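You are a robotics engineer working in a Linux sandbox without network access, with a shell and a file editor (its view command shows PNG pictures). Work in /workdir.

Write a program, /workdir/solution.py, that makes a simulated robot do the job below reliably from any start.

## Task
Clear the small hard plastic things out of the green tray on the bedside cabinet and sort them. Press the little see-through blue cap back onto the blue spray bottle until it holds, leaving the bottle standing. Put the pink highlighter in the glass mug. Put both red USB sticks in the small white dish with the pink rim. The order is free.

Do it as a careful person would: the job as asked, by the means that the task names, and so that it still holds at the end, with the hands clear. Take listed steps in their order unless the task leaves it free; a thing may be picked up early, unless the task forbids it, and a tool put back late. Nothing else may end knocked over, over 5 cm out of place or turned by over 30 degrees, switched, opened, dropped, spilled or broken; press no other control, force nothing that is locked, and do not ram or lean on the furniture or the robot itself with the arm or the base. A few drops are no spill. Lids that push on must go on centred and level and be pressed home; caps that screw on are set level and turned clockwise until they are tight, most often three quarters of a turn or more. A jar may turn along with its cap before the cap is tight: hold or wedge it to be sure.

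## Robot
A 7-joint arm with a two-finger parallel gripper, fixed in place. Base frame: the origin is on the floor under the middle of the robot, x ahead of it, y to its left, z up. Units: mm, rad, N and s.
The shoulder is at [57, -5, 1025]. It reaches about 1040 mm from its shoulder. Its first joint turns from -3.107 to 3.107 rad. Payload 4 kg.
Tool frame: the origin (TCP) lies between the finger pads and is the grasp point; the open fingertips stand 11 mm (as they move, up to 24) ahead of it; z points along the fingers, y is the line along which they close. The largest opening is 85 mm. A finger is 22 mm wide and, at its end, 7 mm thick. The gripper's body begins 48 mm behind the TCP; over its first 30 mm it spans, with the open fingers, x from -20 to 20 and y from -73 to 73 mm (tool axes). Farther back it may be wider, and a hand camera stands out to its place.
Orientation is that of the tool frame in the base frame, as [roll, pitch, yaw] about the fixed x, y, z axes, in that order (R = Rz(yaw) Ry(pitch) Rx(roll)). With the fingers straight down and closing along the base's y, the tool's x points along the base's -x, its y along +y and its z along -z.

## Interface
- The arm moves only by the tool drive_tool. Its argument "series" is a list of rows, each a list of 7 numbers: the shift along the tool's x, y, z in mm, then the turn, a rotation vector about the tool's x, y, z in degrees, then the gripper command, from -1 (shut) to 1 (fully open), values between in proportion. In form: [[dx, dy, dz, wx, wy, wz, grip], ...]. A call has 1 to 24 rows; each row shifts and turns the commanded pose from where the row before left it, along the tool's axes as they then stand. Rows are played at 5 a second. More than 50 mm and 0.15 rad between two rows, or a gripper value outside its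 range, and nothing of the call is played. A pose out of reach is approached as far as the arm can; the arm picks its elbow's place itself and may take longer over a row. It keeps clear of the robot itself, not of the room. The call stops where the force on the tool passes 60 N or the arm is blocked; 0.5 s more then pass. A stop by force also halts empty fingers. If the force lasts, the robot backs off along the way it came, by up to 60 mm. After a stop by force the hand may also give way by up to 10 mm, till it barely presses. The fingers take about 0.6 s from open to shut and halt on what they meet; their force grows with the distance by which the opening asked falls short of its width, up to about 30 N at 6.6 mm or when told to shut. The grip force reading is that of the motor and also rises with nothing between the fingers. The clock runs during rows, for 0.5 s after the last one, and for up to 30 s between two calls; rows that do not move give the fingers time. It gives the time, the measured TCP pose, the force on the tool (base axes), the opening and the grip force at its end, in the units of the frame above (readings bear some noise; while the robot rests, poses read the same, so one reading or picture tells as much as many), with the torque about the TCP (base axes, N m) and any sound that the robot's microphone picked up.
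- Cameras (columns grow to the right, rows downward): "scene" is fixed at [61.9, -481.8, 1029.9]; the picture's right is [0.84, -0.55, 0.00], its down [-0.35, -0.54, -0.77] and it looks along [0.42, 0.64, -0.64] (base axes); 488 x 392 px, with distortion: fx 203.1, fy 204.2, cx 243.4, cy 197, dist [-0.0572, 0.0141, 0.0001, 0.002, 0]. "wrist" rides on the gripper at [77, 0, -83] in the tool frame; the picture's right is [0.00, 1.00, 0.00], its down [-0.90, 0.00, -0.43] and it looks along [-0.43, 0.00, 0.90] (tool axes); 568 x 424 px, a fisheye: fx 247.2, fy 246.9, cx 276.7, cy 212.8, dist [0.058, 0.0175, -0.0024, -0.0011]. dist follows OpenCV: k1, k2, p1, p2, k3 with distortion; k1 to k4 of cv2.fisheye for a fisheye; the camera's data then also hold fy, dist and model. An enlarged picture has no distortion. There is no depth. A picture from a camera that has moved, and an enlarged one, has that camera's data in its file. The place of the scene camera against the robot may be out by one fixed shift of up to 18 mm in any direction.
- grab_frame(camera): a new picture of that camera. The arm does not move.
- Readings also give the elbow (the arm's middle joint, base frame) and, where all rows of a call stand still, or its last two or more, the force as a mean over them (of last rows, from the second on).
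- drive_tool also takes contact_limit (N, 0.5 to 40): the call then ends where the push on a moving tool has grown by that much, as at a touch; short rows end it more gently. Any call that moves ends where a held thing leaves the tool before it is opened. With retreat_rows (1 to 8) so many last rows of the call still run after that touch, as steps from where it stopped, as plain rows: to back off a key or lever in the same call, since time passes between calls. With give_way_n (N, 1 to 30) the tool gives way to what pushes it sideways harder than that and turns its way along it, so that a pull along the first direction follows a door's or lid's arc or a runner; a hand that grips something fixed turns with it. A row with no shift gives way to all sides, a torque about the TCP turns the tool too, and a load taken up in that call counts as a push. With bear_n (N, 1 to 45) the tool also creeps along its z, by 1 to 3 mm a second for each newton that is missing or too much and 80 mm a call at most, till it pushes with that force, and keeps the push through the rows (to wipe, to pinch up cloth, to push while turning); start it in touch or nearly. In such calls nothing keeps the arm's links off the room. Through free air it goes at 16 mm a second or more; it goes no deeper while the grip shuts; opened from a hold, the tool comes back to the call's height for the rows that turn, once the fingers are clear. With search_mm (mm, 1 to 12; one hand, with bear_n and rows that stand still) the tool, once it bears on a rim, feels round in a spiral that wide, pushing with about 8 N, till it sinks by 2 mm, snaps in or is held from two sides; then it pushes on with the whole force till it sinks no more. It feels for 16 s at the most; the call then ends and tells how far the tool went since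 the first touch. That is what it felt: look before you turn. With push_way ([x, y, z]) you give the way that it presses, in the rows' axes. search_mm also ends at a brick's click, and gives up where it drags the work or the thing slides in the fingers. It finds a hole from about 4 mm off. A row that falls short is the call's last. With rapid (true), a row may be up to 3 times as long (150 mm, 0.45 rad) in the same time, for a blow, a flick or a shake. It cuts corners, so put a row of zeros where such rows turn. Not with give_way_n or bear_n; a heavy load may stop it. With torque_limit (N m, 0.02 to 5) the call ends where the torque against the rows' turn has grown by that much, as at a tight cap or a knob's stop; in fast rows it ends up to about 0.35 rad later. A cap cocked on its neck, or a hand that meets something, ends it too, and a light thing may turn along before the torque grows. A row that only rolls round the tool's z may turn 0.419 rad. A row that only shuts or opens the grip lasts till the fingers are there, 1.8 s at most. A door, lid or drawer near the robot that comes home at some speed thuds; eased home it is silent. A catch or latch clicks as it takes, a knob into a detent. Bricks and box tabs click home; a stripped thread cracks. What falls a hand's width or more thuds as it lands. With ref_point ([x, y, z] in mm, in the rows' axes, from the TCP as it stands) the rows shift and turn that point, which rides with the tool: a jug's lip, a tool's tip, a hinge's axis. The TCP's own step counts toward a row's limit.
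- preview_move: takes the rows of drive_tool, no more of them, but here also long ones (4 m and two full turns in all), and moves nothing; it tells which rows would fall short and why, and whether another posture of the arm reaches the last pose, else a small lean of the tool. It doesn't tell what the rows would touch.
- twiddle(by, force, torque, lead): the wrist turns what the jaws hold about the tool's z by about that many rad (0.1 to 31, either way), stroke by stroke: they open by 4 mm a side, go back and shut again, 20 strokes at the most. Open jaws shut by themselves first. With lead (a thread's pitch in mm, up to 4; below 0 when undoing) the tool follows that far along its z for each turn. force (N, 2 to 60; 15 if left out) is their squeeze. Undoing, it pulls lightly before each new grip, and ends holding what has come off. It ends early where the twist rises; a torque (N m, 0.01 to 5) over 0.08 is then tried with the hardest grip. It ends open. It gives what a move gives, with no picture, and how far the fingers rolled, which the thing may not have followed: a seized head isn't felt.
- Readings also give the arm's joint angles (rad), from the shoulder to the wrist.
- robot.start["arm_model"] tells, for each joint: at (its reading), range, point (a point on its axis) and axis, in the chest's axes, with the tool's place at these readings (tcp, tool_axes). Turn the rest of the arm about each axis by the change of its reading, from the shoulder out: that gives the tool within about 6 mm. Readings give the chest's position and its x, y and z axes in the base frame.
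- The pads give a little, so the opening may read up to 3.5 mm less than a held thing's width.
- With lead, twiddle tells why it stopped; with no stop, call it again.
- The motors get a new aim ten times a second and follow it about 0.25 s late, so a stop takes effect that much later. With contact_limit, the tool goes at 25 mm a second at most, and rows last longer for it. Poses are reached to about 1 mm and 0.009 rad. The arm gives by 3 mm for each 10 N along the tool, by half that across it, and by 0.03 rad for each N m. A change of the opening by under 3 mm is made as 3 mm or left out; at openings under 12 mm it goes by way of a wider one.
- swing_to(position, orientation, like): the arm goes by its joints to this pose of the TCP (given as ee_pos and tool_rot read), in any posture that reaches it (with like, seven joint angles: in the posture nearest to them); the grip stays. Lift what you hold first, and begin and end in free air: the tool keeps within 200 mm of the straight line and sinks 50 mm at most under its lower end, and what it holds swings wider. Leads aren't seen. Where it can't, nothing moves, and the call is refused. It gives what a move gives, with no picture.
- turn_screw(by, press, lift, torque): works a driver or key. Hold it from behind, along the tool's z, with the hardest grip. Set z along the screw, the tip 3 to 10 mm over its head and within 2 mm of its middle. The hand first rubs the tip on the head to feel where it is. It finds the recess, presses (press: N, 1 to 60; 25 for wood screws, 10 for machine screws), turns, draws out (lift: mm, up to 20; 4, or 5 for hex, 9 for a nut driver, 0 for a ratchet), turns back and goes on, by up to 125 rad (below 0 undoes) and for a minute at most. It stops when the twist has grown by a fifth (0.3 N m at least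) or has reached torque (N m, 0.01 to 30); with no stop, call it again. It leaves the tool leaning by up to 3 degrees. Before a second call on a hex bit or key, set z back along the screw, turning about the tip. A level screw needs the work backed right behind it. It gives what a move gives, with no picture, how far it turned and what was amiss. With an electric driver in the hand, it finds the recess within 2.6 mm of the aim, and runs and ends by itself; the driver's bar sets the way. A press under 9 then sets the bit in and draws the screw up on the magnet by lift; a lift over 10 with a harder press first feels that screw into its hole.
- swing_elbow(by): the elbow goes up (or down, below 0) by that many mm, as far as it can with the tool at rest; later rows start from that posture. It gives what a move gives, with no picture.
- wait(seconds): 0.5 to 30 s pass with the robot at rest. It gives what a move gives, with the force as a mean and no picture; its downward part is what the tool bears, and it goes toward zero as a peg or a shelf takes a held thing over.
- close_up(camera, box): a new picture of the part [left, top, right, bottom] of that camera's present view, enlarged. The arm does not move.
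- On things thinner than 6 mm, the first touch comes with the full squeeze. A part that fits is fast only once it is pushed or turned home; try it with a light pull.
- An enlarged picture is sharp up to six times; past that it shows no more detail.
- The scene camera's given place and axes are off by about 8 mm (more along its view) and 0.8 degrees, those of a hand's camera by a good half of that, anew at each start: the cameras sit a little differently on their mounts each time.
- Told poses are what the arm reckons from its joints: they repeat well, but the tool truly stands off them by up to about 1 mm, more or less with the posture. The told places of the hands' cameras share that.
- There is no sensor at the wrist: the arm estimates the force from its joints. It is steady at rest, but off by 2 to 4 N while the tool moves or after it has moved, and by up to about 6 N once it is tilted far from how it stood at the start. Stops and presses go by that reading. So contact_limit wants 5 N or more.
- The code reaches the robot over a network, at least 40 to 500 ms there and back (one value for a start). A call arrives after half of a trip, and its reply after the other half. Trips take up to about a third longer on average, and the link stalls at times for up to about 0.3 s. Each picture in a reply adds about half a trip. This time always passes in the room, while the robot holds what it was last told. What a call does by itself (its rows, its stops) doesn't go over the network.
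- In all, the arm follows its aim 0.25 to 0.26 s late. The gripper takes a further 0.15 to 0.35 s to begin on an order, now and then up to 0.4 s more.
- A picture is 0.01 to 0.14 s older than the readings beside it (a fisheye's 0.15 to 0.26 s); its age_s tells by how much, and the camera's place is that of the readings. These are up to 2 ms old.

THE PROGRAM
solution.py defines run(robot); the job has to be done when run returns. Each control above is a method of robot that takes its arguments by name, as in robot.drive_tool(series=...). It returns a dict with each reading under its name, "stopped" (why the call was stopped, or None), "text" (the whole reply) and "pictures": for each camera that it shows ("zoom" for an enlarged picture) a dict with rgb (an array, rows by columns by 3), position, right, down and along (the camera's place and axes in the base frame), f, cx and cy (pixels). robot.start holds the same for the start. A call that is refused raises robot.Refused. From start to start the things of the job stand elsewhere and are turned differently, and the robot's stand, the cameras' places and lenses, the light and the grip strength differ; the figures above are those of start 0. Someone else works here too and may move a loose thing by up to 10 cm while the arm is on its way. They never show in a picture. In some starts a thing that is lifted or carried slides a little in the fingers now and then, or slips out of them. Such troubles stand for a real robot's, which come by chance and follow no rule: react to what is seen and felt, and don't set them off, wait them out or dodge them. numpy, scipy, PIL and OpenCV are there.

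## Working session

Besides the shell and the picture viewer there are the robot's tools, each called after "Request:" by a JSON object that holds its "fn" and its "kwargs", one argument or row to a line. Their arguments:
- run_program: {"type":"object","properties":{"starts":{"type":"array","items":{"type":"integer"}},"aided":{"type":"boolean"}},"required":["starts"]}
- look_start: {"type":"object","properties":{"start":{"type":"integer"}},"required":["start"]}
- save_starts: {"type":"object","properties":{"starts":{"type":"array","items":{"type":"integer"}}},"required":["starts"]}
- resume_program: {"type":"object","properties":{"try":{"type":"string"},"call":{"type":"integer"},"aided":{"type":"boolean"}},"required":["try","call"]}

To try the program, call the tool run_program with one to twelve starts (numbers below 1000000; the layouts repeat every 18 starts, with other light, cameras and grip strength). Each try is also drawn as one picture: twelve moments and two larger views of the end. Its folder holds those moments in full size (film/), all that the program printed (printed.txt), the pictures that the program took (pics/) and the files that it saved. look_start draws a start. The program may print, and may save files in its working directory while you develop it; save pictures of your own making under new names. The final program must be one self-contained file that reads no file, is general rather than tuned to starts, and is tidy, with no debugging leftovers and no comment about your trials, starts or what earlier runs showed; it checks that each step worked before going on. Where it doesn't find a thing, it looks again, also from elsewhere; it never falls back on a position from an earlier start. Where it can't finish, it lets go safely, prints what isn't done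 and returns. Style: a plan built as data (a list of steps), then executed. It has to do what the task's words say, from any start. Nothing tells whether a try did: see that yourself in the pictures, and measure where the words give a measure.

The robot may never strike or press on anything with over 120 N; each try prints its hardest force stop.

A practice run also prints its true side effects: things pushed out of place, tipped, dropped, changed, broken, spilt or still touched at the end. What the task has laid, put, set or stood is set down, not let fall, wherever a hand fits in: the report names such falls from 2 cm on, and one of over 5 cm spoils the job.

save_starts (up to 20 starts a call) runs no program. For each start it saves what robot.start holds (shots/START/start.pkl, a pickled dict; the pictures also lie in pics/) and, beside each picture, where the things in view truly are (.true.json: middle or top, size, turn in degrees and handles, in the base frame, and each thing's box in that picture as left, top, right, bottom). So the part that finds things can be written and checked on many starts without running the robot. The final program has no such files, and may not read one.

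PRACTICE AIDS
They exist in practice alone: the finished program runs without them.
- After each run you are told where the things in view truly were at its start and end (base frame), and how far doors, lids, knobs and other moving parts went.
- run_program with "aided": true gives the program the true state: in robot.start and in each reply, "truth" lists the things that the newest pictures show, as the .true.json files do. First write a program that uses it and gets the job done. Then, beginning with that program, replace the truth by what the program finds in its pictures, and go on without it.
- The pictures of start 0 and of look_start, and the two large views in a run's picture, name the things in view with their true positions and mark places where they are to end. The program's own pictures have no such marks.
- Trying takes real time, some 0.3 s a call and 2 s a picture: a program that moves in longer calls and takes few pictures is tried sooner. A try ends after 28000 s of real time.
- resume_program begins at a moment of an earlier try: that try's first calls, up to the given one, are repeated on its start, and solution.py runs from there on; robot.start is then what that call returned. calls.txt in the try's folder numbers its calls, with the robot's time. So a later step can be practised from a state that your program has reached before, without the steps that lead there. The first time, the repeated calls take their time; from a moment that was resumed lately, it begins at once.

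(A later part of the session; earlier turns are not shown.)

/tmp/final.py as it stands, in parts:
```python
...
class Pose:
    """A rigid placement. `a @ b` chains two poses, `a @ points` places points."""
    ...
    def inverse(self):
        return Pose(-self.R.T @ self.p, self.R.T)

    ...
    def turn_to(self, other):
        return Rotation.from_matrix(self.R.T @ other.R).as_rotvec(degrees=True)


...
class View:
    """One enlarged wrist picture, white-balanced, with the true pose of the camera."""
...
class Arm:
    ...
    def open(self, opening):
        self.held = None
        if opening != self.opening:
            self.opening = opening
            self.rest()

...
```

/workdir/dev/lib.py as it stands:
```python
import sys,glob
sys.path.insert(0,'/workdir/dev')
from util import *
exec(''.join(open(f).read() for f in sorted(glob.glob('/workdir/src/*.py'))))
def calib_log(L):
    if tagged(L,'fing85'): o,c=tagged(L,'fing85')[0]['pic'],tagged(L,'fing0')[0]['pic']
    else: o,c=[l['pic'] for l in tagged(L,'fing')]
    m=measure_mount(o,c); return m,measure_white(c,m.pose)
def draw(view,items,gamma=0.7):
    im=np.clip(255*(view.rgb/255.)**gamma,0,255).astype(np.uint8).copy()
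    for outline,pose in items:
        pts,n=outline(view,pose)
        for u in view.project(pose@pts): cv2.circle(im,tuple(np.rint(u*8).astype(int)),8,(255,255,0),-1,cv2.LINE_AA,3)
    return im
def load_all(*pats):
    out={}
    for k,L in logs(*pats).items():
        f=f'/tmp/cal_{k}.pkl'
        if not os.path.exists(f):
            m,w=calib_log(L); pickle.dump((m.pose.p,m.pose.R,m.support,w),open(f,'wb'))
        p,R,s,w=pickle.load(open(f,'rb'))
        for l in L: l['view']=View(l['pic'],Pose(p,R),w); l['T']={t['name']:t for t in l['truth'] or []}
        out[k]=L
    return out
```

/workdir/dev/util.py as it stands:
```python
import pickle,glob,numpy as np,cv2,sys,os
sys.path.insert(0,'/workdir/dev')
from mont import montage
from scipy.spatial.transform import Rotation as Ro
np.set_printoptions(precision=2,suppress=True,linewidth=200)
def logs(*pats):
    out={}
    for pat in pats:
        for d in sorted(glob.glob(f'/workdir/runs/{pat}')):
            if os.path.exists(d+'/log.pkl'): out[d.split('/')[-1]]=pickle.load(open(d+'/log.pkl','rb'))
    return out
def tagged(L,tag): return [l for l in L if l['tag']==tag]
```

```bash
cd /workdir; head -60 runs/013_start6/notes.txt | cut -c1-220; echo; tail -22 runs/013_start9/notes.txt | cut -c1-220
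```

```text
[6] mount True [-0.1  6.2 -7.3]
[18] read top 468.3 False 0 spra[-4.6 -4.2 -3.5] dish[-4.1 -3.3  0.4] mug[-6.  -2.3 -3.7] tray[-3.3 -2.6 -3.2] USB [-4.  -4.2 -3.4] USB [-3.  -4.1 -3.4] high[ 0.9 -8.4 -3.1] cap[-3.2 -3.1 -3.7]
[18] choose highlighter [ 658.9 -103.6  503. ] yaw -46 tilt 35 open 25 gap 3.8
[24] inspect highlighter (array([ 698.4, -133.9,  485.1]), array([ 1.4, -2.9,  1.1]), 'yaw -45.0', [0.01, -0.0, 1.0], ['0.87', '0.97'])
[24] choose highlighter [ 663.2 -102.6  507.3] yaw -45 tilt 35 open 31 gap 4.7
[30] hold highlighter [30.5  0.1 53.6] slant 62.3 [ 7.9 -8.9 -2.9] 15.6
[30] SETBACK in choose there is no room for the hand at the mug
[30] choose tray [638.6 -78.6 514.2] yaw -45 tilt 28 open 28 gap 9.3
[33]     drive_tool {'contact_limit': 5} stopped in row 5: the force on the tool chang [] [639.4 -78.7 530.3] [-0.6 -0.4  2.2] 15.6
[35]     drive_tool {'contact_limit': 5} stopped in row 6: the force on the tool chang [] [638.6 -78.2 530.3] [-0.3 -0.2  1.9] 15.6
[43] read top 468.3 False 0 spra[-4.3 -4.  -3.3] dish[-3.9 -3.3  0.7] mug[-6.1 -3.  -2.6] trayNone USB [-3.5 -3.5 -3.4] USB [-3.1 -4.  -3.4] high[ -0.4  -8.2 -16.1] capNone
[43] choose highlighter [644.2 -93.3 501. ] yaw -44 tilt 28 open 31 gap 2.0
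[49] inspect highlighter (array([ 669. , -109.9,  496.8]), array([ 2. , -2.9, -0.2]), 'yaw -44.7', [-0.21, -0.0, 0.98], ['0.61', '0.99'])
[49] choose highlighter [636.2 -77.4 523.6] yaw -45 tilt 35 open 31 gap 5.4
[53] inspect highlighter (array([ 670.1, -111.5,  495.4]), array([ 3.1, -4.5, -1.6]), 'yaw -44.7', [-0.24, -0.0, 0.97], ['0.73', '0.97'])
[53] choose highlighter [637.4 -79.1 523.2] yaw -45 tilt 35 open 31 gap 5.3
[58] hold highlighter [20.9  0.3 51.2] slant 38.5 [ 3.4 -4.9 -4.1] 15.6
[58] SETBACK in choose there is no room for the hand at the mug
[58] choose tray [638.  -77.6 502.7] yaw -45 tilt 48 open 28 gap 10.1
[61]     drive_tool {'contact_limit': 5} stopped in row 5: the force on the tool chang [] [637.8 -77.3 521.1] [-0.8 -0.8  1.9] 15.6
[63]     drive_tool {'contact_limit': 5} stopped in row 5: the force on the tool chang [] [638.2 -77.5 521.1] [-1.5  0.4  2.2] 15.6
[71] read top 468.3 False 0 spra[-4.9 -4.4 -3.1] dish[-4.3 -3.2  0.7] mug[-6.8 -3.4 -1.8] trayNone USB [-4.1 -3.4 -3.4] USB [-3.4 -3.9 -3.4] high[ -0.2  -8.8 -16.1] capNone
[71] choose highlighter [649.3 -95.9 501. ] yaw -44 tilt 28 open 31 gap 6.1
[77] inspect highlighter (array([ 674.3, -112.4,  495.3]), array([ 2.3, -3.4, -1.7]), 'yaw -44.4', [-0.19, -0.0, 0.98], ['0.66', '0.99'])
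[77] choose highlighter [641.2 -80.  521.5] yaw -44 tilt 35 open 31 gap 5.1
[81] inspect highlighter (array([ 674.8, -113.5,  495.7]), array([ 2.8, -4.5, -1.3]), 'yaw -44.3', [-0.23, -0.0, 0.97], ['0.75', '0.97'])
[81] choose highlighter [641.8 -81.4 523.1] yaw -44 tilt 35 open 31 gap 7.1
[86] hold highlighter [21.6  0.8 53.5] slant 37.1 [ 4.3 -5.6 -4.2] 15.6
[86] SETBACK in choose there is no room for the hand at the mug
[86] choose tray [636.5 -75.4 505.1] yaw -45 tilt 48 open 28 gap 10.4
[89]     drive_tool {'contact_limit': 5} stopped in row 5: the force on the tool chang [] [637.2 -75.4 522.1] [-1.1 -0.5  3.1] 15.6
[91]     drive_tool {'contact_limit': 5} stopped in row 6: the force on the tool chang [] [636.1 -75.5 522.2] [-1.1  0.6  2.2] 15.6
[99] read top 468.3 False 0 spra[-4.5 -3.4 -4.1] dish[-4.4 -3.4  0.4] mug[-6.5 -3.3 -2.9] trayNone USB [-4.2 -4.  -3.4] USB [-3.5 -4.1 -3.4] high[ -1.   -8.7 -16.1] capNone
[99] choose highlighter [647.2 -94.1 501. ] yaw -46 tilt 28 open 31 gap 4.0
[106] inspect highlighter (array([ 671.3, -110.9,  494.7]), array([ 1.3, -2.9, -2.3]), 'yaw -45.8', [-0.18, 0.0, 0.98], ['0.69', '0.99'])
[106] choose highlighter [643.  -81.9 519.2] yaw -46 tilt 35 open 31 gap 4.9
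[110] inspect highlighter (array([ 672.2, -112. ,  497.5]), array([ 2.2, -4. ,  0.5]), 'yaw -45.7', [-0.24, 0.0, 0.97], ['0.70', '0.96'])
[110] choose highlighter [640.1 -79.2 525.2] yaw -46 tilt 35 open 31 gap 7.7
[115] hold highlighter [18.8  0.  48. ] slant 40.4 [-0.  -1.7  0.2] 15.6
[115] choose mug [769.9 153.  586.5] yaw 240 tilt -25 open 30 gap -1.0
[120] inspect mug (array([770.8, 151.1, 471.4]), array([-5. , -3.7, -0.6]), 'yaw 0.0', [-0.0, -0.0, 1.0], ['0.72', '0.66'])
[121] hold highlighter [18.8  0.1 48. ] slant 40.3 [-2.3 -1.2 -2.4] 15.6
[121] SETBACK in choose there is no room for the hand at the mug
[121] choose tray [640.1 -80.3 500.7] yaw -45 tilt 48 open 28 gap 7.9
[125]     drive_tool {'contact_limit': 5} stopped in row 4: the force on the tool chang [] [640.1 -80.2 524.3] [-1.5 -0.3  1.7] 15.6
[127]     drive_tool {'contact_limit': 5} stopped in row 4: the force on the tool chang [] [640.7 -80.  524.2] [-1.6 -0.4  2.5] 15.6
[135] read top 468.3 False 0 spra[-4.4 -3.1 -4. ] dish[-4.3 -3.1  0.3] mug[-6.2 -2.5 -3. ] trayNone USB [-3.9 -3.4 -3.4] USB [-3.3 -3.9 -3.4] high[ -0.3  -8.2 -15.1] capNone
[135] choose USB stick [ 707.5 -104.6  502. ] yaw -44 tilt 12 open 25 gap 3.8
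[141] inspect USB stick (array([ 716.7, -112. ,  480.5]), array([ 1.6, -2.9,  0.6]), 'yaw -44.5', [0.02, -0.03, 1.0], ['0.86', '0.90'])
[141] choose USB stick [ 715.2 -110.5  503.6] yaw -45 tilt 12 open 25 gap 5.3
[149] hold USB stick [-6.9  0.2 21.9] slant 79.7 [-0.5 -0.1 -0.3] 18.0
[149] choose dish [482.3  45.3 507.4] yaw -45 tilt 10 open 25 gap 44.7
[153] inspect dish (array([500.3,  54.7, 469.2]), array([ 0.3, -1.3, -2.8]), 'yaw 0.0', [-0.0, 0.0, 1.0], ['0.93', '0.87'])
[154] hold USB stick [-7.   0.1 22.1] slant 79.3 [-0.9  0.2 -0.5] 18.0
[154] choose dish [486.9  47.1 504.7] yaw -45 tilt 11 open 25 gap 42.0
[156]     drive_tool {'contact_limit': 5} stopped in row 6: the force on the tool chang [] [486.8  47.1 511.2] [-1.7  1.   1.6] 18.0
[164] read top 468.3 False 1 spra[-4.4 -3.1 -4. ] dish[-4.3 -3.1  0.4] mug[-6.3 -2.4 -3.4] tray[-4.2 -1.8 -3.2] USB [-3.4 -4.  -3.4] USB [-6.2 -1.6 -5.4] high[  0.6  -8.2 -15.1] cap[-3.4 -2.9 -3.7]
[164] SETBACK in choose there is no room for the hand at the USB stick
[169] read top 468.3 False 1 spra[-4.6 -3.5 -4.2] dish[-4.3 -3.3  0.4] mug[-6.4 -2.9 -3.2] trayNone USB [-3.5 -3.9 -3.4] USB [-6.2 -1.6 -5.4] high[  0.5  -8.3 -15.1] capNone
[169] SETBACK in choose there is no room for the hand at the USB stick

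[153] inspect spray bottle None
[153] cap on bottle False []
[157] read top 471.2 True 2 spra[-2.5  0.5  5.3] dish[-0.8 -1.7  0.9] mug[ 1.5  1.1 -3.2] tray[ 0.1 -2.3 -0.3] USB [ 0.2 -1.3 -0.5] USB [ 0.1 -1.1 -2.5]
[157] choose spray bottle [554.5 168.5 673.8] yaw 225 tilt -15 open 85 gap 151.2
[161] inspect spray bottle None
[161] cap on bottle False []
[165] read top 471.2 True 2 spra[-3.9  2.2  4.7] dish[-0.7 -1.6  2.3] mug[ 0.6 -0.3 -0.9] tray[-0.8 -1.2 -0.3]
[165] choose spray bottle [553.1 170.2 673.2] yaw 225 tilt -15 open 85 gap 150.1
[169] inspect spray bottle None
[169] cap on bottle False []
[173] read top 471.2 True 2 spra[-2.3 -0.1  6. ] dish[-0.9 -1.5  1.1] mug[ 1.   0.8 -2.2] tray[-0.2 -2.  -0.3] USB [ 0.1 -1.2 -0.5] USB [ 0.2 -1.  -2.5]
[173] choose spray bottle [554.7 167.9 674.5] yaw 225 tilt -15 open 85 gap 150.5
[177] inspect spray bottle None
[177] cap on bottle False []
[182] read top 471.2 True 2 spra[-3.7  1.9  5. ] dish[-0.7 -1.4  2.5] mug[ 0.3 -0.2 -0.5] tray[-1.  -0.9 -0.3] USB [-10.4  15.3  -0.5]
[182] choose spray bottle [553.3 169.9 673.5] yaw 225 tilt -15 open 85 gap 149.6
[186] inspect spray bottle None
[186] cap on bottle False []
[190] read top 471.2 True 2 spra[-2.5  0.8  5.2] dish[-1.  -1.6  1.2] mug[ 1.1  0.9 -2.6] tray[-0.2 -2.1 -0.3] USB [ 0.1 -1.1 -0.5] USB [ 0.1 -1.1 -2.5]
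[190] choose spray bottle [554.5 168.8 673.7] yaw 225 tilt -15 open 85 gap 150.4
[194] inspect spray bottle None
[194] cap on bottle False []
```

```bash
cd /workdir; grep -n -E "cap|spray" runs/013_start6/notes.txt | grep -v read | head -24 | cut -c1-220; echo; for s in 3 7 9; do echo == $s; grep -v read runs/013_start$s/notes.txt | head -48 | cut -c1-200; done
```

```text
66:[184] choose cap [ 744.3 -193.2  504.1] yaw 210 tilt -15 open 44 gap 5.0
67:[189] inspect cap (array([ 750.4, -187.4,  472.1]), array([-2.6, -0.4, -3.9]), 'yaw -0.0', [-0.0, 0.0, 1.0], ['0.93', '0.88'])
68:[189] choose cap [ 745.  -190.5  503.9] yaw 210 tilt -15 open 44 gap 6.2
69:[194] hold cap [-0.9  0.1 29.6] slant 15.3 [-0.4  0.7 -0.8] 22.9
70:[194] choose spray bottle [713.5 197.4 659.2] yaw 225 tilt -15 open 40 gap 11.6
71:[198] inspect spray bottle (array([720.1, 204.3, 470.3]), array([-3.9, -2.7, -1.2]), 'yaw -0.0', [0.0, 0.0, 1.0], ['0.89', '0.92'])
72:[199] hold cap [-1.   0.1 29.7] slant 15.2 [-1.2  0.6 -0.5] 22.9
73:[199] choose spray bottle [714.  198.1 661.7] yaw 225 tilt -15 open 40 gap 10.6
78:[214] choose cap [ 728.2 -132.9  504.1] yaw 225 tilt -15 open 44 gap 16.7
79:[219] inspect cap (array([ 732.6, -126.8,  473.7]), array([-3.4, -0.8, -2.3]), 'yaw -0.0', [0.0, 0.0, 1.0], ['0.88', '0.94'])
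80:[219] choose cap [ 728.2 -131.3  505.5] yaw 225 tilt -15 open 44 gap 18.2
81:[225] hold cap [-1.1  0.1 30.6] slant 15.5 [-0.3  0.2 -0.8] 22.9
82:[225] choose spray bottle [713.  197.1 659.6] yaw 225 tilt -16 open 40 gap 11.5
83:[230] inspect spray bottle (array([720.5, 204.8, 469.9]), array([-3.5, -2.2, -1.6]), 'yaw -0.0', [0.0, 0.0, 1.0], ['0.93', '0.89'])
84:[231] hold cap [-1.2  0.1 30.6] slant 15.4 [-0.4  0.3 -0.7] 22.9
85:[231] choose spray bottle [714.1 198.1 662.1] yaw 225 tilt -15 open 40 gap 10.0
90:[249] choose cap [ 730.8 -134.2  504.1] yaw 225 tilt -15 open 44 gap 16.1
91:[254] inspect cap (array([ 735.7, -127.5,  472.8]), array([-2.3, -1.5, -3.2]), 'yaw -0.0', [-0.0, 0.0, 1.0], ['0.86', '0.93'])
92:[254] choose cap [ 731.3 -131.9  504.6] yaw 225 tilt -15 open 44 gap 18.1
93:[259] hold cap [-1.3  0.1 31. ] slant 15.1 [-0.4  0.9 -1. ] 22.9
94:[259] choose spray bottle [713.3 197.2 659.8] yaw 225 tilt -15 open 40 gap 11.2
95:[263] inspect spray bottle (array([721. , 205.1, 469.4]), array([-3. , -1.9, -2.1]), 'yaw -0.0', [0.0, -0.0, 1.0], ['0.92', '0.91'])
96:[264] hold cap [-1.2  0.1 30.9] slant 15.1 [-0.7  0.1 -0.7] 22.9
97:[264] choose spray bottle [714.5 198.4 661.9] yaw 225 tilt -15 open 40 gap 9.5

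== 3
[6] mount True [-2.7  1.6 -1.5]
[18] choose highlighter [661.6 -31.3 506.3] yaw -46 tilt 35 open 25 gap 3.9
[24] inspect highlighter (array([697.2, -61.2, 485.1]), array([ 0.2, -1.2,  1.1]), 'yaw -45.0', [0.02, -0.0, 1.0], ['0.89', '0.99'])
[24] choose highlighter [657.8 -25.7 507. ] yaw -45 tilt 35 open 31 gap 6.7
[30] hold highlighter [30.2  0.2 47.9] slant 56.1 [ 1.  -0.7  0.1] 16.0
[30] choose mug [746.1 194.7 593.6] yaw 225 tilt -41 open 30 gap 27.9
[35] inspect mug (array([747.5, 195.9, 473.5]), array([-1.7, -1.3,  1.5]), 'yaw -0.0', [-0.0, -0.0, 1.0], ['0.76', '0.66'])
[36] hold highlighter [29.8 -0.6 48.2] slant 55.5 [-0.7 -0.8 -0.7] 16.0
[36] choose mug [744.6 194.  595.5] yaw 225 tilt -40 open 30 gap 29.5
[39]     drive_tool {'contact_limit': 5} stopped in row 4: the force on the tool chang [] [744.2 194.1 593.6] [0.6 0.5 0.7] 16.0
[46] choose USB stick [708.6 -35.  503. ] yaw -45 tilt 12 open 31 gap 8.7
[52] inspect USB stick (array([714.6, -39.2, 480. ]), array([-0.4, -0.1, -0.2]), 'yaw -44.9', [-0.02, 0.03, 1.0], ['0.93', '0.99'])
[52] choose USB stick [713.2 -37.7 503. ] yaw -45 tilt 12 open 31 gap 7.4
[58] hold USB stick [-3.3  0.  22.8] slant 78.7 [-0.1  0.5 -0.7] 18.0
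[58] choose dish [510.3 117.4 508.1] yaw -45 tilt 11 open 25 gap 42.0
[62] inspect dish (array([527. , 124.3, 470.7]), array([-1. ,  0.3, -1.3]), 'yaw -0.0', [0.0, -0.0, 1.0], ['0.86', '0.83'])
[63] hold USB stick [-3.4  0.1 23. ] slant 78.3 [-0.1  0.4 -0.6] 18.0
[63] choose dish [510.6 119.6 506.5] yaw -45 tilt 12 open 25 gap 40.4
[65]     drive_tool {'contact_limit': 5} stopped in row 7: the force on the tool chang [] [510.9 120.  509.4] [ 1.9  0.1 -0.9] 18.0
[73] choose USB stick [681.5 -90.5 503. ] yaw -45 tilt 12 open 31 gap 4.8
[79] inspect USB stick (array([687.8, -94.2, 479.8]), array([-0.3, -0.2, -0.5]), 'yaw -45.2', [-0.05, -0.02, 1.0], ['0.93', '0.99'])
[79] choose USB stick [686.3 -92.8 502.7] yaw -45 tilt 12 open 31 gap 6.6
[84] hold USB stick [-3.9  0.  22.5] slant 78.5 [-0.7 -0.2 -0.4] 18.0
[84] choose dish [533.6 144.6 507.6] yaw -45 tilt 12 open 25 gap 6.8
[88] inspect dish (array([522.5, 124.1, 470.7]), array([-1.5,  0.1, -1.3]), 'yaw 0.0', [0.0, -0.0, 1.0], ['0.87', '0.82'])
[89] hold USB stick [-3.2  0.  22.9] slant 80.9 [ 0.5 -0.5  0.6] 18.0
[89] choose dish [530.7 142.8 506.6] yaw -45 tilt 9 open 25 gap 3.6
[91]     drive_tool {'contact_limit': 5} stopped in row 6: the force on the tool chang [] [530.8 142.2 514.3] [ 1.1 -1.3  1.3] 18.0
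[99] choose cap [ 746.3 -120.   507.5] yaw 195 tilt -15 open 44 gap 6.8
[104] inspect cap (array([ 752.6, -116.5,  475.9]), array([-0.4, -0.5, -0.1]), 'yaw -0.0', [-0.0, -0.0, 1.0], ['0.92', '0.96'])
[104] choose cap [ 746.6 -118.1  507.7] yaw 195 tilt -15 open 44 gap 8.0
[109] hold cap [ 2.4 -0.1 31.9] slant 15.7 [-0.1 -0.2 -0.5] 23.6
[109] choose spray bottle [704.2 274.9 663.6] yaw 225 tilt -16 open 40 gap 13.1
[113] inspect spray bottle (array([709. , 279.7, 472.6]), array([-1. , -0.3,  1.1]), 'yaw -0.0', [0.0, 0.0, 1.0], ['0.91', '0.89'])
[114] hold cap [ 2.4  0.1 31.9] slant 15.4 [-0.2 -0.3 -0.4] 23.6
[114] choose spray bottle [704.7 275.3 667. ] yaw 225 tilt -15 open 40 gap 12.6
[124]     drive_tool {'contact_limit': 9} stopped in row 10: the force on the tool chan [] [705.1 275.9 670.4] [0.7 1.  0.5] 23.6
[125]     drive_tool {'bear_n': 12} None ['heard: snap'] [708.2 277.3 667.2] [-1.8 -0.5 12.2] 23.6
[134] choose spray bottle [708.9 281.  673.4] yaw 225 tilt -15 open 85 gap 8.1
[139] inspect spray bottle None
[139] cap on bottle False []
[143] choose spray bottle [708.5 279.2 674.3] yaw 225 tilt -15 open 85 gap 9.7
[147] inspect spray bottle None
[147] cap on bottle False []
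[152] choose spray bottle [715.4 285.5 667.8] yaw 225 tilt -15 open 85 gap 0.4
[157] inspect spray bottle (array([709.5, 280.2, 472.2]), array([-0.5,  0.2,  0.7]), 'yaw 0.0', [0.0, -0.0, 1.0], ['0.83', '0.82'])
[157] cap on bottle True []
== 7
[6] mount True [-0.5 -1.9 -3.9]
[18] choose highlighter [628.2 -63.7 509.2] yaw -46 tilt 35 open 25 gap 3.8
[24] inspect highlighter (array([661.6, -95.6, 485. ]), array([ 0.6, -0.6,  1. ]), 'yaw -45.0', [0.01, -0.0, 1.0], ['0.97', '0.94'])
[24] choose highlighter [622.2 -60.1 507.1] yaw -45 tilt 35 open 31 gap 5.7
[30] hold highlighter [31.   0.5 48.9] slant 55.5 [ 0.8 -0.3  0.5] 15.8
[30] choose mug [713.1 160.5 598.2] yaw 225 tilt -40 open 30 gap 30.8
[35] inspect mug (array([713.1, 162.4, 474.3]), array([-0.1,  0.2,  2.3]), 'yaw -0.0', [-0.0, -0.0, 1.0], ['0.73', '0.73'])
[36] hold highlighter [30.9 -0.4 48.8] slant 55.4 [-0.8 -0.5 -0.1] 15.8
[36] choose mug [710.7 160.7 597.5] yaw 225 tilt -40 open 30 gap 32.4
[39]     drive_tool {'contact_limit': 5} stopped in row 3: the force on the tool chang [] [710.8 161.4 594.9] [0.9 0.  0.3] 15.8
[46] choose USB stick [682.7 -74.4 505.9] yaw 136 tilt 12 open 31 gap 9.1
[53] inspect USB stick (array([680.6, -74.5, 481.8]), array([ 1.6, -0.4,  1.9]), 'yaw -45.0', [0.0, -0.0, 1.0], ['0.99', '0.99'])
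[53] choose USB stick [686.3 -80.2 504.9] yaw 135 tilt 12 open 31 gap 10.0
[58] hold USB stick [ 3.7 -0.2 24.3] slant -104.1 [-0.1  0.3  0.7] 18.2
[58] choose dish [503.6  86.1 509.1] yaw 135 tilt 14 open 25 gap 39.8
[62] inspect dish (array([490. ,  74.9, 471.2]), array([ 1. , -1.1, -0.8]), 'yaw 0.0', [-0.0, 0.0, 1.0], ['0.75', '0.90'])
[63] hold USB stick [ 4.2 -0.3 24.2] slant -99.1 [-1.  -0.5  2.3] 18.2
[63] choose dish [501.6  85.  507.5] yaw 135 tilt 9 open 25 gap 38.7
[65]     drive_tool {'contact_limit': 5} stopped in row 6: the force on the tool chang [] [501.8  85.6 512.4] [-0.1  1.5  0. ] 18.2
[74] choose USB stick [ 655.7 -129.5  505.9] yaw 136 tilt 12 open 31 gap 4.8
[81] inspect USB stick (array([ 653.7, -129.8,  481.5]), array([ 0.7, -0.8,  1.7]), 'yaw -44.8', [0.03, 0.06, 1.0], ['0.99', '0.99'])
[81] choose USB stick [ 659.4 -135.5  504.6] yaw 135 tilt 12 open 25 gap 6.1
[88] hold USB stick [ 4.3 -0.2 25.2] slant -104.0 [-0.1 -0.4  0.5] 18.2
[88] choose dish [479.7  62.8 510. ] yaw 135 tilt 14 open 25 gap 4.5
[93] inspect dish (array([490.4,  77. , 471.6]), array([ 1.4, -1. , -0.4]), 'yaw 0.0', [-0.0, 0.0, 1.0], ['0.68', '0.86'])
[94] hold USB stick [ 3.8 -0.1 25.1] slant -101.2 [ 0.1 -1.1  0.3] 18.2
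[94] choose dish [478.4  62.5 508. ] yaw 135 tilt 11 open 25 gap 4.1
[96]     drive_tool {'contact_limit': 5} stopped in row 6: the force on the tool chang [] [478.7  62.3 515.1] [ 1.1 -1.   1.2] 18.2
[105] choose cap [ 712.6 -151.7  510.3] yaw 195 tilt -15 open 44 gap 7.6
[110] inspect cap (array([ 718.4, -151.1,  476.8]), array([0.4, 0.9, 0.8]), 'yaw 0.0', [0.0, 0.0, 1.0], ['0.85', '0.88'])
[110] choose cap [ 712.4 -152.8  508.6] yaw 195 tilt -15 open 44 gap 6.6
[115] hold cap [ 3.9 -0.  32.4] slant 14.9 [-0.4  0.3  0.3] 23.8
[115] choose spray bottle [670.9 241.2 667.8] yaw 225 tilt -15 open 40 gap 17.1
[120] inspect spray bottle (array([674.4, 245.3, 472.4]), array([-0.6,  0.3,  0.9]), 'yaw -0.0', [0.0, 0.0, 1.0], ['0.90', '0.92'])
[121] hold cap [ 3.8 -0.  32.6] slant 14.8 [-0.6  0.4  0.1] 23.8
[121] choose spray bottle [671.  242.  667.9] yaw 225 tilt -15 open 40 gap 16.3
[130]     drive_tool {'contact_limit': 9} stopped in row 10: the force on the tool chan [] [671.9 241.5 672.1] [0.5 0.7 0.5] 23.8
[131]     drive_tool {'bear_n': 12} None ['heard: snap'] [672.8 242.7 668.5] [-1.9  0.1 12. ] 23.8
[140] choose spray bottle [675.4 247.2 675.1] yaw 225 tilt -15 open 85 gap 10.6
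[144] inspect spray bottle (array([675. , 245.7, 472.6]), array([0. , 0.7, 1.1]), 'yaw -0.0', [0.0, -0.0, 1.0], ['0.82', '0.64'])
[144] cap on bottle True []
== 9
[6] mount True [-5.3 -3.2 13.1]
[18] choose highlighter [697.6 -68.3 505.8] yaw -46 tilt 35 open 25 gap 4.1
[24] inspect highlighter (array([733.3, -96.3, 485.3]), array([ 1.3, -1.3,  1.3]), 'yaw -45.2', [0.01, 0.0, 1.0], ['0.87', '0.99'])
[24] choose highlighter [694.1 -60.7 507.3] yaw -45 tilt 35 open 31 gap 7.4
[31] hold highlighter [30.6  0.6 47.7] slant 56.8 [ 0.3 -0.3  1. ] 15.8
[31] choose mug [782.5 158.6 593.1] yaw 225 tilt -42 open 30 gap 29.8
[37] inspect mug (array([782.6, 161.5, 473.5]), array([-1.6, -0.7,  1.5]), 'yaw -0.0', [-0.0, -0.0, 1.0], ['0.70', '0.75'])
[38] hold highlighter [30.4  0.2 47.8] slant 56.7 [-0.9 -0.1 -1.1] 15.8
[38] choose mug [780.1 158.5 595.4] yaw 225 tilt -42 open 30 gap 31.4
[41]     drive_tool {'contact_limit': 5} stopped in row 4: the force on the tool chang [] [781.2 159.6 593.3] [ 1.7 -0.7  3.4] 15.8
[48] choose USB stick [744.7 -70.4 502.6] yaw -45 tilt 12 open 31 gap 8.2
[54] inspect USB stick (array([750.5, -74.3, 480.9]), array([ 0.5, -0.2,  1.2]), 'yaw -44.5', [0.04, 0.02, 1.0], ['0.93', '0.99'])
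[54] choose USB stick [749.  -72.8 504.1] yaw -45 tilt 12 open 31 gap 6.9
[61] hold USB stick [-2.6  0.1 22.9] slant 80.4 [-0.5 -0.1 -0. ] 18.2
[61] choose dish [576.    1.2 509.9] yaw -44 tilt 10 open 25 gap 44.3
[65] inspect dish (array([591.9,   7.7, 471.3]), array([-1.1,  0.7, -0.7]), 'yaw 0.0', [0.0, -0.0, 1.0], ['0.83', '0.79'])
[66] hold USB stick [-2.8  0.2 23.3] slant 79.9 [-0.3 -0.7  0.1] 18.2
[66] choose dish [575.6   2.9 507.5] yaw -45 tilt 10 open 25 gap 42.0
[68]     drive_tool {'contact_limit': 5} stopped in row 7: the force on the tool chang [] [576.2   3.7 510.8] [-1.9  0.5 -0.1] 18.2
[76] choose USB stick [ 717.3 -126.   502.6] yaw -45 tilt 12 open 31 gap 5.0
[82] inspect USB stick (array([ 723.9, -129.5,  481. ]), array([ 0.9, -0.4,  1.2]), 'yaw -44.7', [0.04, -0.01, 1.0], ['0.93', '0.99'])
[82] choose USB stick [ 722.4 -128.   504.1] yaw -45 tilt 12 open 31 gap 7.2
[87] hold USB stick [-3.3  0.1 23. ] slant 80.4 [ 0.  -0.3  0.2] 18.2
[87] choose dish [597.1  24.9 510. ] yaw -45 tilt 10 open 25 gap 5.4
[91] inspect dish (array([588.3,   7.4, 471.3]), array([-0.7,  0.4, -0.7]), 'yaw -0.0', [0.0, -0.0, 1.0], ['0.79', '0.85'])
[92] hold USB stick [-3.4  0.1 23.2] slant 80.4 [-0.2 -0.2  0.5] 18.2
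[92] choose dish [596.6  26.2 507.3] yaw -45 tilt 10 open 25 gap 5.4
[94]     drive_tool {'contact_limit': 5} stopped in row 6: the force on the tool chang [] [596.7  25.5 513.4] [-0.5 -0.5  2.9] 18.2
[102] choose cap [ 782.8 -157.4  507. ] yaw 210 tilt -15 open 44 gap 5.5
[107] inspect cap (array([ 788.6, -151.8,  475.9]), array([ 0.6,  0.2, -0.1]), 'yaw 0.0', [-0.0, -0.0, 1.0], ['0.96', '0.85'])
[107] choose cap [ 783.1 -154.9  507.7] yaw 210 tilt -15 open 44 gap 7.2
[112] hold cap [ 2.   0.2 32.2] slant 15.1 [-0.4  0.4 -0.4] 23.1
[112] choose spray bottle [550.3 163.6 665.5] yaw 225 tilt -15 open 40 gap 163.7
[116] inspect spray bottle (array([556.2, 167.4, 472.3]), array([ 0.2, -0.6,  0.8]), 'yaw 0.0', [-0.0, -0.0, 1.0], ['0.95', '0.93'])
[117] hold cap [ 0.8  0.1 31.7] slant 11.2 [ 0.   0.1 -0.2] 23.1
[117] choose spray bottle [552.5 163.5 666.6] yaw 225 tilt -11 open 40 gap 162.7
[127]     drive_tool {'contact_limit': 9} stopped in row 9: the force on the tool chang [] [553.4 164.  670.2] [-1.5  0.1  3.1] 23.1
[128]     drive_tool {'bear_n': 12} None [] [554.1 163.8 669.8] [-2.5  1.6 13.3] 23.1
[133]     drive_tool {'contact_limit': 9} stopped in row 8: the force on the tool chang [] [553.9 163.2 670.4] [-0.4 -0.5  1.8] 23.1
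[134]     drive_tool {'bear_n': 12} None [] [554.8 163.9 670.1] [-2.  -1.  10.8] 23.1
[139]     drive_tool {'contact_limit': 9} stopped in row 9: the force on the tool chang [] [552.4 164.  670. ] [-0.4 -1.6  1.7] 23.1
[140]     drive_tool {'bear_n': 12} None ['heard: snap'] [553.1 164.1 666.5] [ 0.2 -2.5 10. ] 23.1
[149] choose spray bottle [553.1 170.1 673.4] yaw 225 tilt -15 open 85 gap 149.7
[153] inspect spray bottle None
[153] cap on bottle False []
[157] choose spray bottle [554.5 168.5 673.8] yaw 225 tilt -15 open 85 gap 151.2
[161] inspect spray bottle None
[161] cap on bottle False []
```

```bash
cd /workdir; cat > /tmp/t3.py <<'E'
import sys; sys.path.insert(0,'/workdir/dev')
from lib import *
for s in range(18):
    st=pickle.load(open(f'/workdir/shots/{s}/start.pkl','rb'))
    v=View(st['pictures']['wrist']); T=Pose(st['ee_pos'],Rotation.from_euler('xyz',st['tool_rot']).as_matrix())
    d=T.inverse()@v.tool
    print(s,d.p.round(2),Pose().turn_to(d).round(2),st['pictures']['wrist']['f'])
for s in (6,9):
    L=pickle.load(open(f'/workdir/runs/013_start{s}/log.pkl','rb'))
    for l in tagged(L,'pic')[:60:6]:
        T=Pose(l['r']['ee_pos'],Rotation.from_euler('xyz',l['r']['tool_rot']).as_matrix()); d=T.inverse()@View(l['pic']).tool
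        print(s,l['n'],d.p.round(2),Pose().turn_to(d).round(2))
E
python3 /tmp/t3.py
```

```text
0 [-0.06  0.04 -0.06] [-0.    0.03 -0.18] 247.2
1 [-0.35  0.27 -0.35] [-0.08 -0.03 -0.05] 247.2
2 [-0.03  0.29 -0.23] [-0.09 -0.02 -0.07] 247.2
3 [-0.03 -0.18  0.06] [ 0.03  0.05 -0.11] 247.2
4 [-0.08  0.24 -0.28] [-0.03  0.02  0.08] 247.2
5 [-0.23 -0.06 -0.25] [-0.07  0.07  0.01] 247.2
6 [ 3.16 -0.17  1.65] [-0.05  0.11 -0.08] 247.2
7 [-0.1   0.36 -0.39] [ 0.01  0.   -0.12] 247.2
8 [ 0.07 -0.32  0.07] [0.15 0.05 0.05] 247.2
9 [-0.33 -0.12 -0.04] [0.05 0.05 0.08] 247.2
10 [0.   0.48 0.21] [-0.02  0.    0.02] 247.2
11 [-0.43 -0.07 -0.12] [-0.07 -0.16 -0.09] 247.2
12 [-0.25 -0.25  0.05] [ 0.02 -0.03 -0.06] 247.2
13 [-0.12 -0.4   0.09] [0.02 0.04 0.06] 247.2
14 [-0.09 -0.01 -0.38] [-0.08 -0.13  0.06] 247.2
15 [-0.56 -0.04 -0.46] [-0.03 -0.04 -0.01] 247.2
16 [-0.04 -0.1  -0.15] [-0.03  0.11  0.09] 247.2
17 [1.61 0.35 0.41] [-0.02  0.08 -0.02] 247.2
6 4 [2.88 0.2  1.6 ] [-0.19  0.03 -0.02]
6 16 [ 3.07 -0.14  1.44] [-0.12  0.02 -0.02]
6 43 [ 2.85 -0.25  1.36] [-0.12 -0.04  0.1 ]
6 69 [3.29 0.13 1.27] [-0.13  0.02  0.02]
6 86 [2.94 0.22 1.55] [ 0.05 -0.19 -0.07]
6 110 [3.18 0.34 1.3 ] [ 0.06 -0.09 -0.08]
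6 135 [ 3.26 -0.02  1.31] [-0.17  0.   -0.03]
6 154 [ 3.08 -0.05  1.25] [-0.03 -0.12 -0.09]
6 174 [3.27 0.26 1.49] [-0.13  0.06 -0.01]
6 189 [ 2.82 -0.13  1.27] [-0.11  0.09  0.  ]
9 4 [-0.32  0.04  0.36] [-0.02  0.05  0.02]
9 16 [-0.01 -0.24 -0.24] [-0.02 -0.01  0.06]
9 37 [-0.37 -0.18  0.02] [-0.07  0.07  0.02]
9 61 [ 0.15  0.02 -0.09] [ 0.06 -0.01  0.03]
9 80 [-0.07  0.11 -0.01] [-0.    0.04  0.05]
9 100 [-0.48 -0.42  0.19] [0.01 0.09 0.04]
9 116 [-0.26 -0.4  -0.04] [0.06 0.   0.1 ]
9 155 [-0.18 -0.2   0.01] [-0.05  0.02  0.05]
9 167 [-0.31 -0.24  0.01] [-0.02 -0.04 -0.03]
9 180 [-0.08 -0.46 -0.14] [-0.01  0.01  0.03]
```

```bash
cd /workdir; cat > /tmp/t3.py <<'E'
import sys; sys.path.insert(0,'/workdir/dev')
from lib import *
np.set_printoptions(precision=3)
for s in (9,7):
    L=pickle.load(open(f'/workdir/runs/013_start{s}/log.pkl','rb'))
    P=tagged(L,'pic')
    print([k for k in P[0]['pic']], P[0]['pic']['position'], P[0]['pic']['right'], P[0]['r']['ee_pos'], P[0]['r']['tool_rot'])
    for a,b in zip(P,P[1:]):
        if b['n']==a['n']+1:
            d=View(a['pic']).tool.inverse()@View(b['pic']).tool; print(a['n'],d.p,Pose().turn_to(d))
    D=[]
    for l in P:
        T=Pose(l['r']['ee_pos'],Rotation.from_euler('xyz',l['r']['tool_rot']).as_matrix()); d=T.inverse()@View(l['pic']).tool
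        D.append(np.r_[d.p,Pose().turn_to(d)])
    print(np.mean(D,0),np.std(D,0))
    M=tagged(L,'move')
    for a,b in zip(M,M[1:]):
        if b['name']=='drive_tool' and not np.any(np.array(b['kw']['series'])[:,:6]) and 'bear_n' not in b['kw']:
            print('rest',b['n'],np.array(b['r']['ee_pos'])-a['r']['ee_pos'],np.array(b['r']['tool_rot'])-a['r']['tool_rot'])
E
python3 /tmp/t3.py
```

```text
['position', 'right', 'down', 'along', 'f', 'cx', 'cy', 'age_s', 'rgb'] [ 359.1 -113.8  890.5] [-0.53   0.848  0.001] [437.3, -64.9, 825.3] [3.141, 0.21, -2.583]
37 [ 0.006  0.008 -0.005] [-0.002  0.001 -0.001]
65 [ 0.094 -0.078 -0.082] [0.005 0.005 0.001]
91 [ 0.007 -0.008  0.005] [0.004 0.005 0.003]
116 [-0.172  0.01  -0.058] [-0.001 -0.    -0.005]
[-0.201 -0.167 -0.009 -0.008  0.018  0.049] [0.202 0.177 0.167 0.036 0.037 0.034]
rest 2 [-0.2 -0.3 -0.3] [ 6.28   0.002 -0.002]
rest 3 [ 0.  -0.1  0. ] [0.001 0.    0.   ]
rest 5 [0. 0. 0.] [0. 0. 0.]
rest 19 [0.  0.1 0. ] [0. 0. 0.]
rest 25 [0.1 0.  0. ] [0. 0. 0.]
rest 29 [-0.2  0.  -0.1] [0. 0. 0.]
rest 42 [ 0.1 -0.4 -0.2] [-0.001  0.     0.   ]
rest 45 [ 0.   0.  -0.1] [0. 0. 0.]
rest 49 [0.  0.1 0.1] [0. 0. 0.]
rest 59 [0.  0.1 0. ] [0. 0. 0.]
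rest 69 [-0.8 -1.   0.2] [0.002 0.    0.   ]
rest 73 [0. 0. 0.] [0. 0. 0.]
rest 77 [ 0.   0.1 -0.1] [0. 0. 0.]
rest 85 [-0.1 -0.1  0.1] [0. 0. 0.]
rest 95 [0.  1.  0.3] [0. 0. 0.]
rest 99 [-0.1  0.  -0.1] [0. 0. 0.]
rest 103 [0.1 0.1 0.2] [0. 0. 0.]
rest 110 [0.1 0.  0. ] [-0.002 -0.002  0.009]
rest 142 [-0.5  0.1 -0.3] [ 0.    -0.002  0.   ]
rest 146 [0.  0.  0.2] [0. 0. 0.]
['position', 'right', 'down', 'along', 'f', 'cx', 'cy', 'age_s', 'rgb'] [ 363.3 -113.7  890.5] [-0.531  0.847 -0.005] [441.8, -65.0, 824.7] [-3.138, 0.211, -2.581]
35 [0.085 0.138 0.092] [-0.011  0.009  0.015]
62 [-0.078  0.076 -0.02 ] [-0.006 -0.002  0.004]
93 [-0.008  0.002 -0.02 ] [ 0.    -0.011  0.   ]
120 [-0.032 -0.005 -0.098] [ 0.006 -0.005  0.   ]
[-0.212  0.138 -0.164  0.046 -0.001 -0.064] [0.239 0.17  0.181 0.045 0.06  0.035]
rest 2 [-0.4  0.8 -0.1] [-0.002  0.    -0.002]
rest 3 [ 0.2 -0.2  0. ] [-6.274  0.002  0.009]
rest 5 [-0.1  0.  -0.1] [0. 0. 0.]
rest 19 [0.  0.  0.1] [0. 0. 0.]
rest 25 [0.2 0.2 0.3] [0. 0. 0.]
rest 28 [-0.1 -0.1  0. ] [0. 0. 0.]
rest 40 [ 0.  -0.1 -0.1] [ 0.    -0.002  0.   ]
rest 43 [0. 0. 0.] [6.281 0.    0.   ]
rest 47 [0.  0.  0.1] [0. 0. 0.]
rest 56 [0.1 0.  0.2] [0. 0. 0.]
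rest 66 [-0.1  0.   0. ] [6.281 0.    0.   ]
rest 71 [-0.1  0.1 -0.1] [0. 0. 0.]
rest 75 [0.  0.1 0.1] [0. 0. 0.]
rest 82 [ 0.  -0.1  0. ] [0. 0. 0.]
rest 86 [-0.1  0.1  0. ] [0. 0. 0.]
rest 97 [-0.1  0.  -0.1] [0. 0. 0.]
rest 102 [0. 0. 0.] [0. 0. 0.]
rest 106 [0.  0.  0.1] [0. 0. 0.]
rest 113 [-0.1 -0.1  0.1] [-0.003  0.006  0.   ]
rest 133 [-0.4 -0.1 -0.1] [-0.002 -0.002  0.   ]
rest 137 [ 0.   0.  -0.1] [0. 0. 0.]
```

```bash
cd /workdir; cat > /tmp/t4.py <<'E'
import sys; sys.path.insert(0,'/workdir/dev')
from lib import *
np.set_printoptions(precision=2)
for s,a,b in ((3,114,128),(9,117,143)):
    L=pickle.load(open(f'/workdir/runs/013_start{s}/log.pkl','rb'))
    for l in tagged(L,'move'):
        if a<l['n']<=b:
            r=l['r']; kw=l['kw']; S=np.array(kw['series'])
            print(l['n'],len(S),S[:,:3].sum(0),{k:np.round(v,2) for k,v in kw.items() if k!='series'},r['ee_pos'],np.degrees(r['tool_rot']).round(1),r['wrist_force'],r['torque'])
            if 'bear_n' in kw or r['stopped']: print('      ',[x for x in r['text'].split('\n') if not x.split(':')[0] in ('clock','ee_pos','tool_rot','wrist_force','torque','gripper_width','gripper_force','joint angles','elbow','chest position','chest axes') and not x.startswith('truth')])
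E
python3 /tmp/t4.py | cut -c1-420
```

```text
115 4 [  3.74 -25.65  14.52] {} [704.9, 274.8, 692.4] [-180.    15.6 -135.1] [1.6, 1.0, -0.4] [-0.31, 0.19, 0.19]
116 3 [-0.11  0.52  0.45] {} [705.0, 275.6, 691.6] [ 180.    15.5 -134.6] [2.2, 0.3, -1.1] [-0.24, 0.21, 0.19]
117 3 [ 0.29  0.02 -0.49] {} [704.7, 275.6, 692.5] [ 180.    15.5 -135.1] [2.2, 0.6, -1.2] [-0.31, 0.2, 0.21]
118 3 [ 0.32 -0.19  0.43] {} [704.5, 275.2, 691.7] [ 180.    15.5 -135.1] [2.3, 1.2, -1.2] [-0.37, 0.17, 0.17]
119 19 [ 4.49 -0.05 17.12] {'contact_limit': np.int64(5)} [704.6, 274.7, 673.4] [-179.8   15.1 -135. ] [1.6, 0.0, 0.7] [-0.22, 0.14, 0.14]
120 3 [-0.39  0.38  0.52] {} [705.1, 275.8, 673.5] [-180.    15.6 -135.1] [1.1, -0.2, 0.3] [-0.22, 0.06, 0.2]
121 3 [ 0.73 -0.05  0.32] {} [704.0, 275.5, 672.4] [ 179.8   15.2 -134.7] [1.0, 0.5, -0.5] [-0.13, -0.02, 0.14]
122 3 [-0.51 -0.61 -0.48] {} [704.6, 275.5, 674.0] [ 179.8   15.2 -135.3] [0.9, 1.1, -1.2] [-0.24, 0.0, 0.1]
123 3 [ 0.32 -0.19  0.95] {} [705.2, 275.0, 672.9] [-179.7   15.4 -135.1] [0.4, 0.9, -0.8] [-0.21, -0.02, 0.12]
124 11 [2.75 0.61 9.51] {'contact_limit': np.int64(9)} [705.1, 275.9, 670.4] [-179.7   15.8 -134.6] [0.7, 1.0, 0.5] [-0.24, 0.27, 0.02]
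       ["joints allow a turn about the tool's z of: [0.873, -6.283]", "stopped in row 10: the force on the tool changed by as much as was asked; the commanded pose now lies on the row's line, as far along as the tool got"]
125 8 [0. 0. 0.] {'bear_n': np.int64(12), 'push_way': array([0.27, 0.01, 0.96])} [708.2, 277.3, 667.2] [-180.    16.1 -134.7] [-1.8, -0.5, 12.2] [-0.28, 0.11, 0.09]
       ['mean force: [-0.96, 0.22, 8.75]', "joints allow a turn about the tool's z of: [0.873, -6.283]", 'heard: snap']
126 3 [ 3.58  1.1  -1.55] {} [705.4, 275.7, 666.9] [-179.9   15.6 -135.1] [1.6, 1.0, 10.1] [-0.21, 0.3, 0.18]
127 2 [0. 0. 0.] {} [705.6, 275.7, 666.8] [ 180.    15.5 -135.2] [1.7, 1.0, -0.7] [-0.25, 0.2, 0.11]
128 4 [-13.34   0.03 -48.19] {} [701.7, 273.8, 706.9] [-179.8   15.1 -135.1] [0.2, 1.2, -0.9] [-0.27, -0.08, -0.11]
118 4 [  2.67 -26.82  17.95] {} [553.3, 163.2, 692.0] [-179.6   11.2 -134.9] [-0.2, -1.4, 0.9] [0.27, -0.04, 0.05]
119 3 [0.41 0.77 0.29] {} [552.1, 164.0, 691.6] [ 179.6   11.2 -135. ] [-2.4, -0.6, 0.8] [0.07, -0.28, -0.05]
120 3 [ 0.05 -0.65 -0.05] {} [552.1, 162.8, 691.6] [-180.    11.6 -135. ] [-2.7, -0.3, 1.1] [0.04, -0.3, -0.01]
121 3 [-0.78  0.2   0.12] {} [553.1, 163.7, 691.3] [-179.8   10.6 -134.9] [-3.5, 0.1, 0.2] [0.05, -0.37, -0.16]
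122 19 [ 3.88  0.31 17.24] {'contact_limit': np.int64(5)} [551.7, 163.5, 673.4] [-179.8   11.3 -134.9] [-0.9, 0.8, 2.1] [-0.04, -0.18, 0.07]
123 3 [-0.41 -0.57  0.86] {} [553.0, 163.5, 673.5] [ 179.8   11.7 -135. ] [-1.4, 0.8, 1.2] [-0.01, -0.31, -0.07]
124 3 [0.51 0.34 0.78] {} [553.2, 163.8, 672.5] [ 179.8   10.9 -135.5] [-1.3, 0.8, 1.5] [-0.22, -0.3, -0.03]
125 3 [ 0.66  0.27 -0.26] {} [552.3, 163.6, 672.5] [-179.8   11.3 -134.9] [-2.3, 0.9, 0.7] [-0.07, -0.26, -0.06]
126 3 [-0.1  -0.22 -0.12] {} [552.2, 163.5, 672.3] [-179.8   11.3 -134.9] [-2.3, 0.7, 0.9] [-0.05, -0.24, -0.07]
127 11 [ 1.67 -0.2   9.52] {'contact_limit': np.int64(9)} [553.4, 164.0, 670.2] [-180.    11.3 -134.9] [-1.5, 0.1, 3.1] [-0.04, -0.29, 0.0]
       ["joints allow a turn about the tool's z of: [1.571, -6.283]", "stopped in row 9: the force on the tool changed by as much as was asked; the commanded pose now lies on the row's line, as far along as the tool got"]
128 8 [0. 0. 0.] {'bear_n': np.int64(12), 'push_way': array([ 0.2 , -0.  ,  0.98])} [554.1, 163.8, 669.8] [ 179.6   11.4 -134.8] [-2.5, 1.6, 13.3] [-0.25, -0.1, -0.04]
       ['mean force: [-2.29, 1.19, 11.14]', "joints allow a turn about the tool's z of: [1.571, -6.283]"]
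129 4 [ 0.19  0.36 -2.93] {} [553.2, 163.3, 670.1] [-180.    11.2 -135.3] [-1.5, 1.4, 6.6] [0.01, -0.38, -0.12]
130 3 [-0.71  0.06 -2.44] {} [552.3, 163.3, 670.4] [-179.6   10.9 -134.7] [-0.3, 1.5, 4.0] [-0.13, -0.14, -0.16]
131 3 [-1.26 -0.59 -2.03] {} [552.9, 163.5, 671.8] [ 179.9   11.4 -135. ] [-0.9, -0.2, 0.2] [0.06, -0.15, -0.05]
132 3 [-0.45 -0.29 -0.76] {} [552.6, 163.3, 672.6] [ 179.8   11.3 -135.1] [-0.2, -0.3, -0.4] [0.07, -0.11, -0.08]
133 11 [ 1.31 -0.38  9.9 ] {'contact_limit': np.int64(9)} [553.9, 163.2, 670.4] [-179.9   11.  -135. ] [-0.4, -0.5, 1.8] [0.1, -0.06, -0.18]
       ["joints allow a turn about the tool's z of: [1.571, -6.283]", "stopped in row 8: the force on the tool changed by as much as was asked; the commanded pose now lies on the row's line, as far along as the tool got"]
134 8 [0. 0. 0.] {'bear_n': np.int64(12), 'push_way': array([0.19, 0.  , 0.98])} [554.8, 163.9, 670.1] [-179.9   11.3 -135. ] [-2.0, -1.0, 10.8] [0.16, -0.02, -0.05]
       ['mean force: [-1.74, -1.03, 10.97]', "joints allow a turn about the tool's z of: [1.571, -6.283]"]
135 4 [ 1.92  1.9  -2.97] {} [552.4, 162.9, 670.2] [-179.7   11.3 -135. ] [-0.3, 0.1, 6.0] [0.03, -0.16, -0.06]
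136 3 [-0.42  0.9  -2.4 ] {} [550.4, 163.1, 670.4] [ 179.8   11.  -135.1] [1.1, 0.0, 3.0] [0.1, 0.02, -0.01]
137 3 [-1.62 -0.64 -1.96] {} [550.8, 163.5, 671.6] [ 179.7   10.9 -135.1] [-0.1, -0.2, 0.3] [0.23, 0.09, -0.03]
138 3 [-0.83 -0.64 -0.9 ] {} [551.9, 163.7, 672.6] [-179.9   11.3 -135. ] [-1.6, -0.6, 1.0] [0.12, -0.22, 0.01]
139 11 [ 2.21 -0.    9.72] {'contact_limit': np.int64(9)} [552.4, 164.0, 670.0] [-179.8   11.6 -135. ] [-0.4, -1.6, 1.7] [0.25, -0.01, 0.0]
       ["joints allow a turn about the tool's z of: [1.571, -6.283]", "stopped in row 9: the force on the tool changed by as much as was asked; the commanded pose now lies on the row's line, as far along as the tool got"]
140 8 [0. 0. 0.] {'bear_n': np.int64(12), 'push_way': array([0.2 , 0.  , 0.98])} [553.1, 164.1, 666.5] [ 180.    11.4 -135. ] [0.2, -2.5, 10.0] [0.2, 0.04, 0.16]
       ['mean force: [-0.46, -2.38, 9.63]', "joints allow a turn about the tool's z of: [1.571, -6.283]", 'heard: snap']
141 3 [ 0.66 -0.01 -0.98] {} [552.7, 163.6, 666.6] [ 180.    11.4 -135. ] [0.6, -1.5, 8.5] [0.26, -0.03, 0.07]
142 2 [0. 0. 0.] {} [552.2, 163.7, 666.3] [ 180.    11.3 -135. ] [-1.0, -0.9, 0.8] [0.35, -0.21, 0.04]
143 4 [ -9.79   0.03 -49.03] {} [551.3, 163.1, 713.2] [ 180.    11.4 -135. ] [0.8, -0.8, -0.1] [0.21, 0.02, -0.1]
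```

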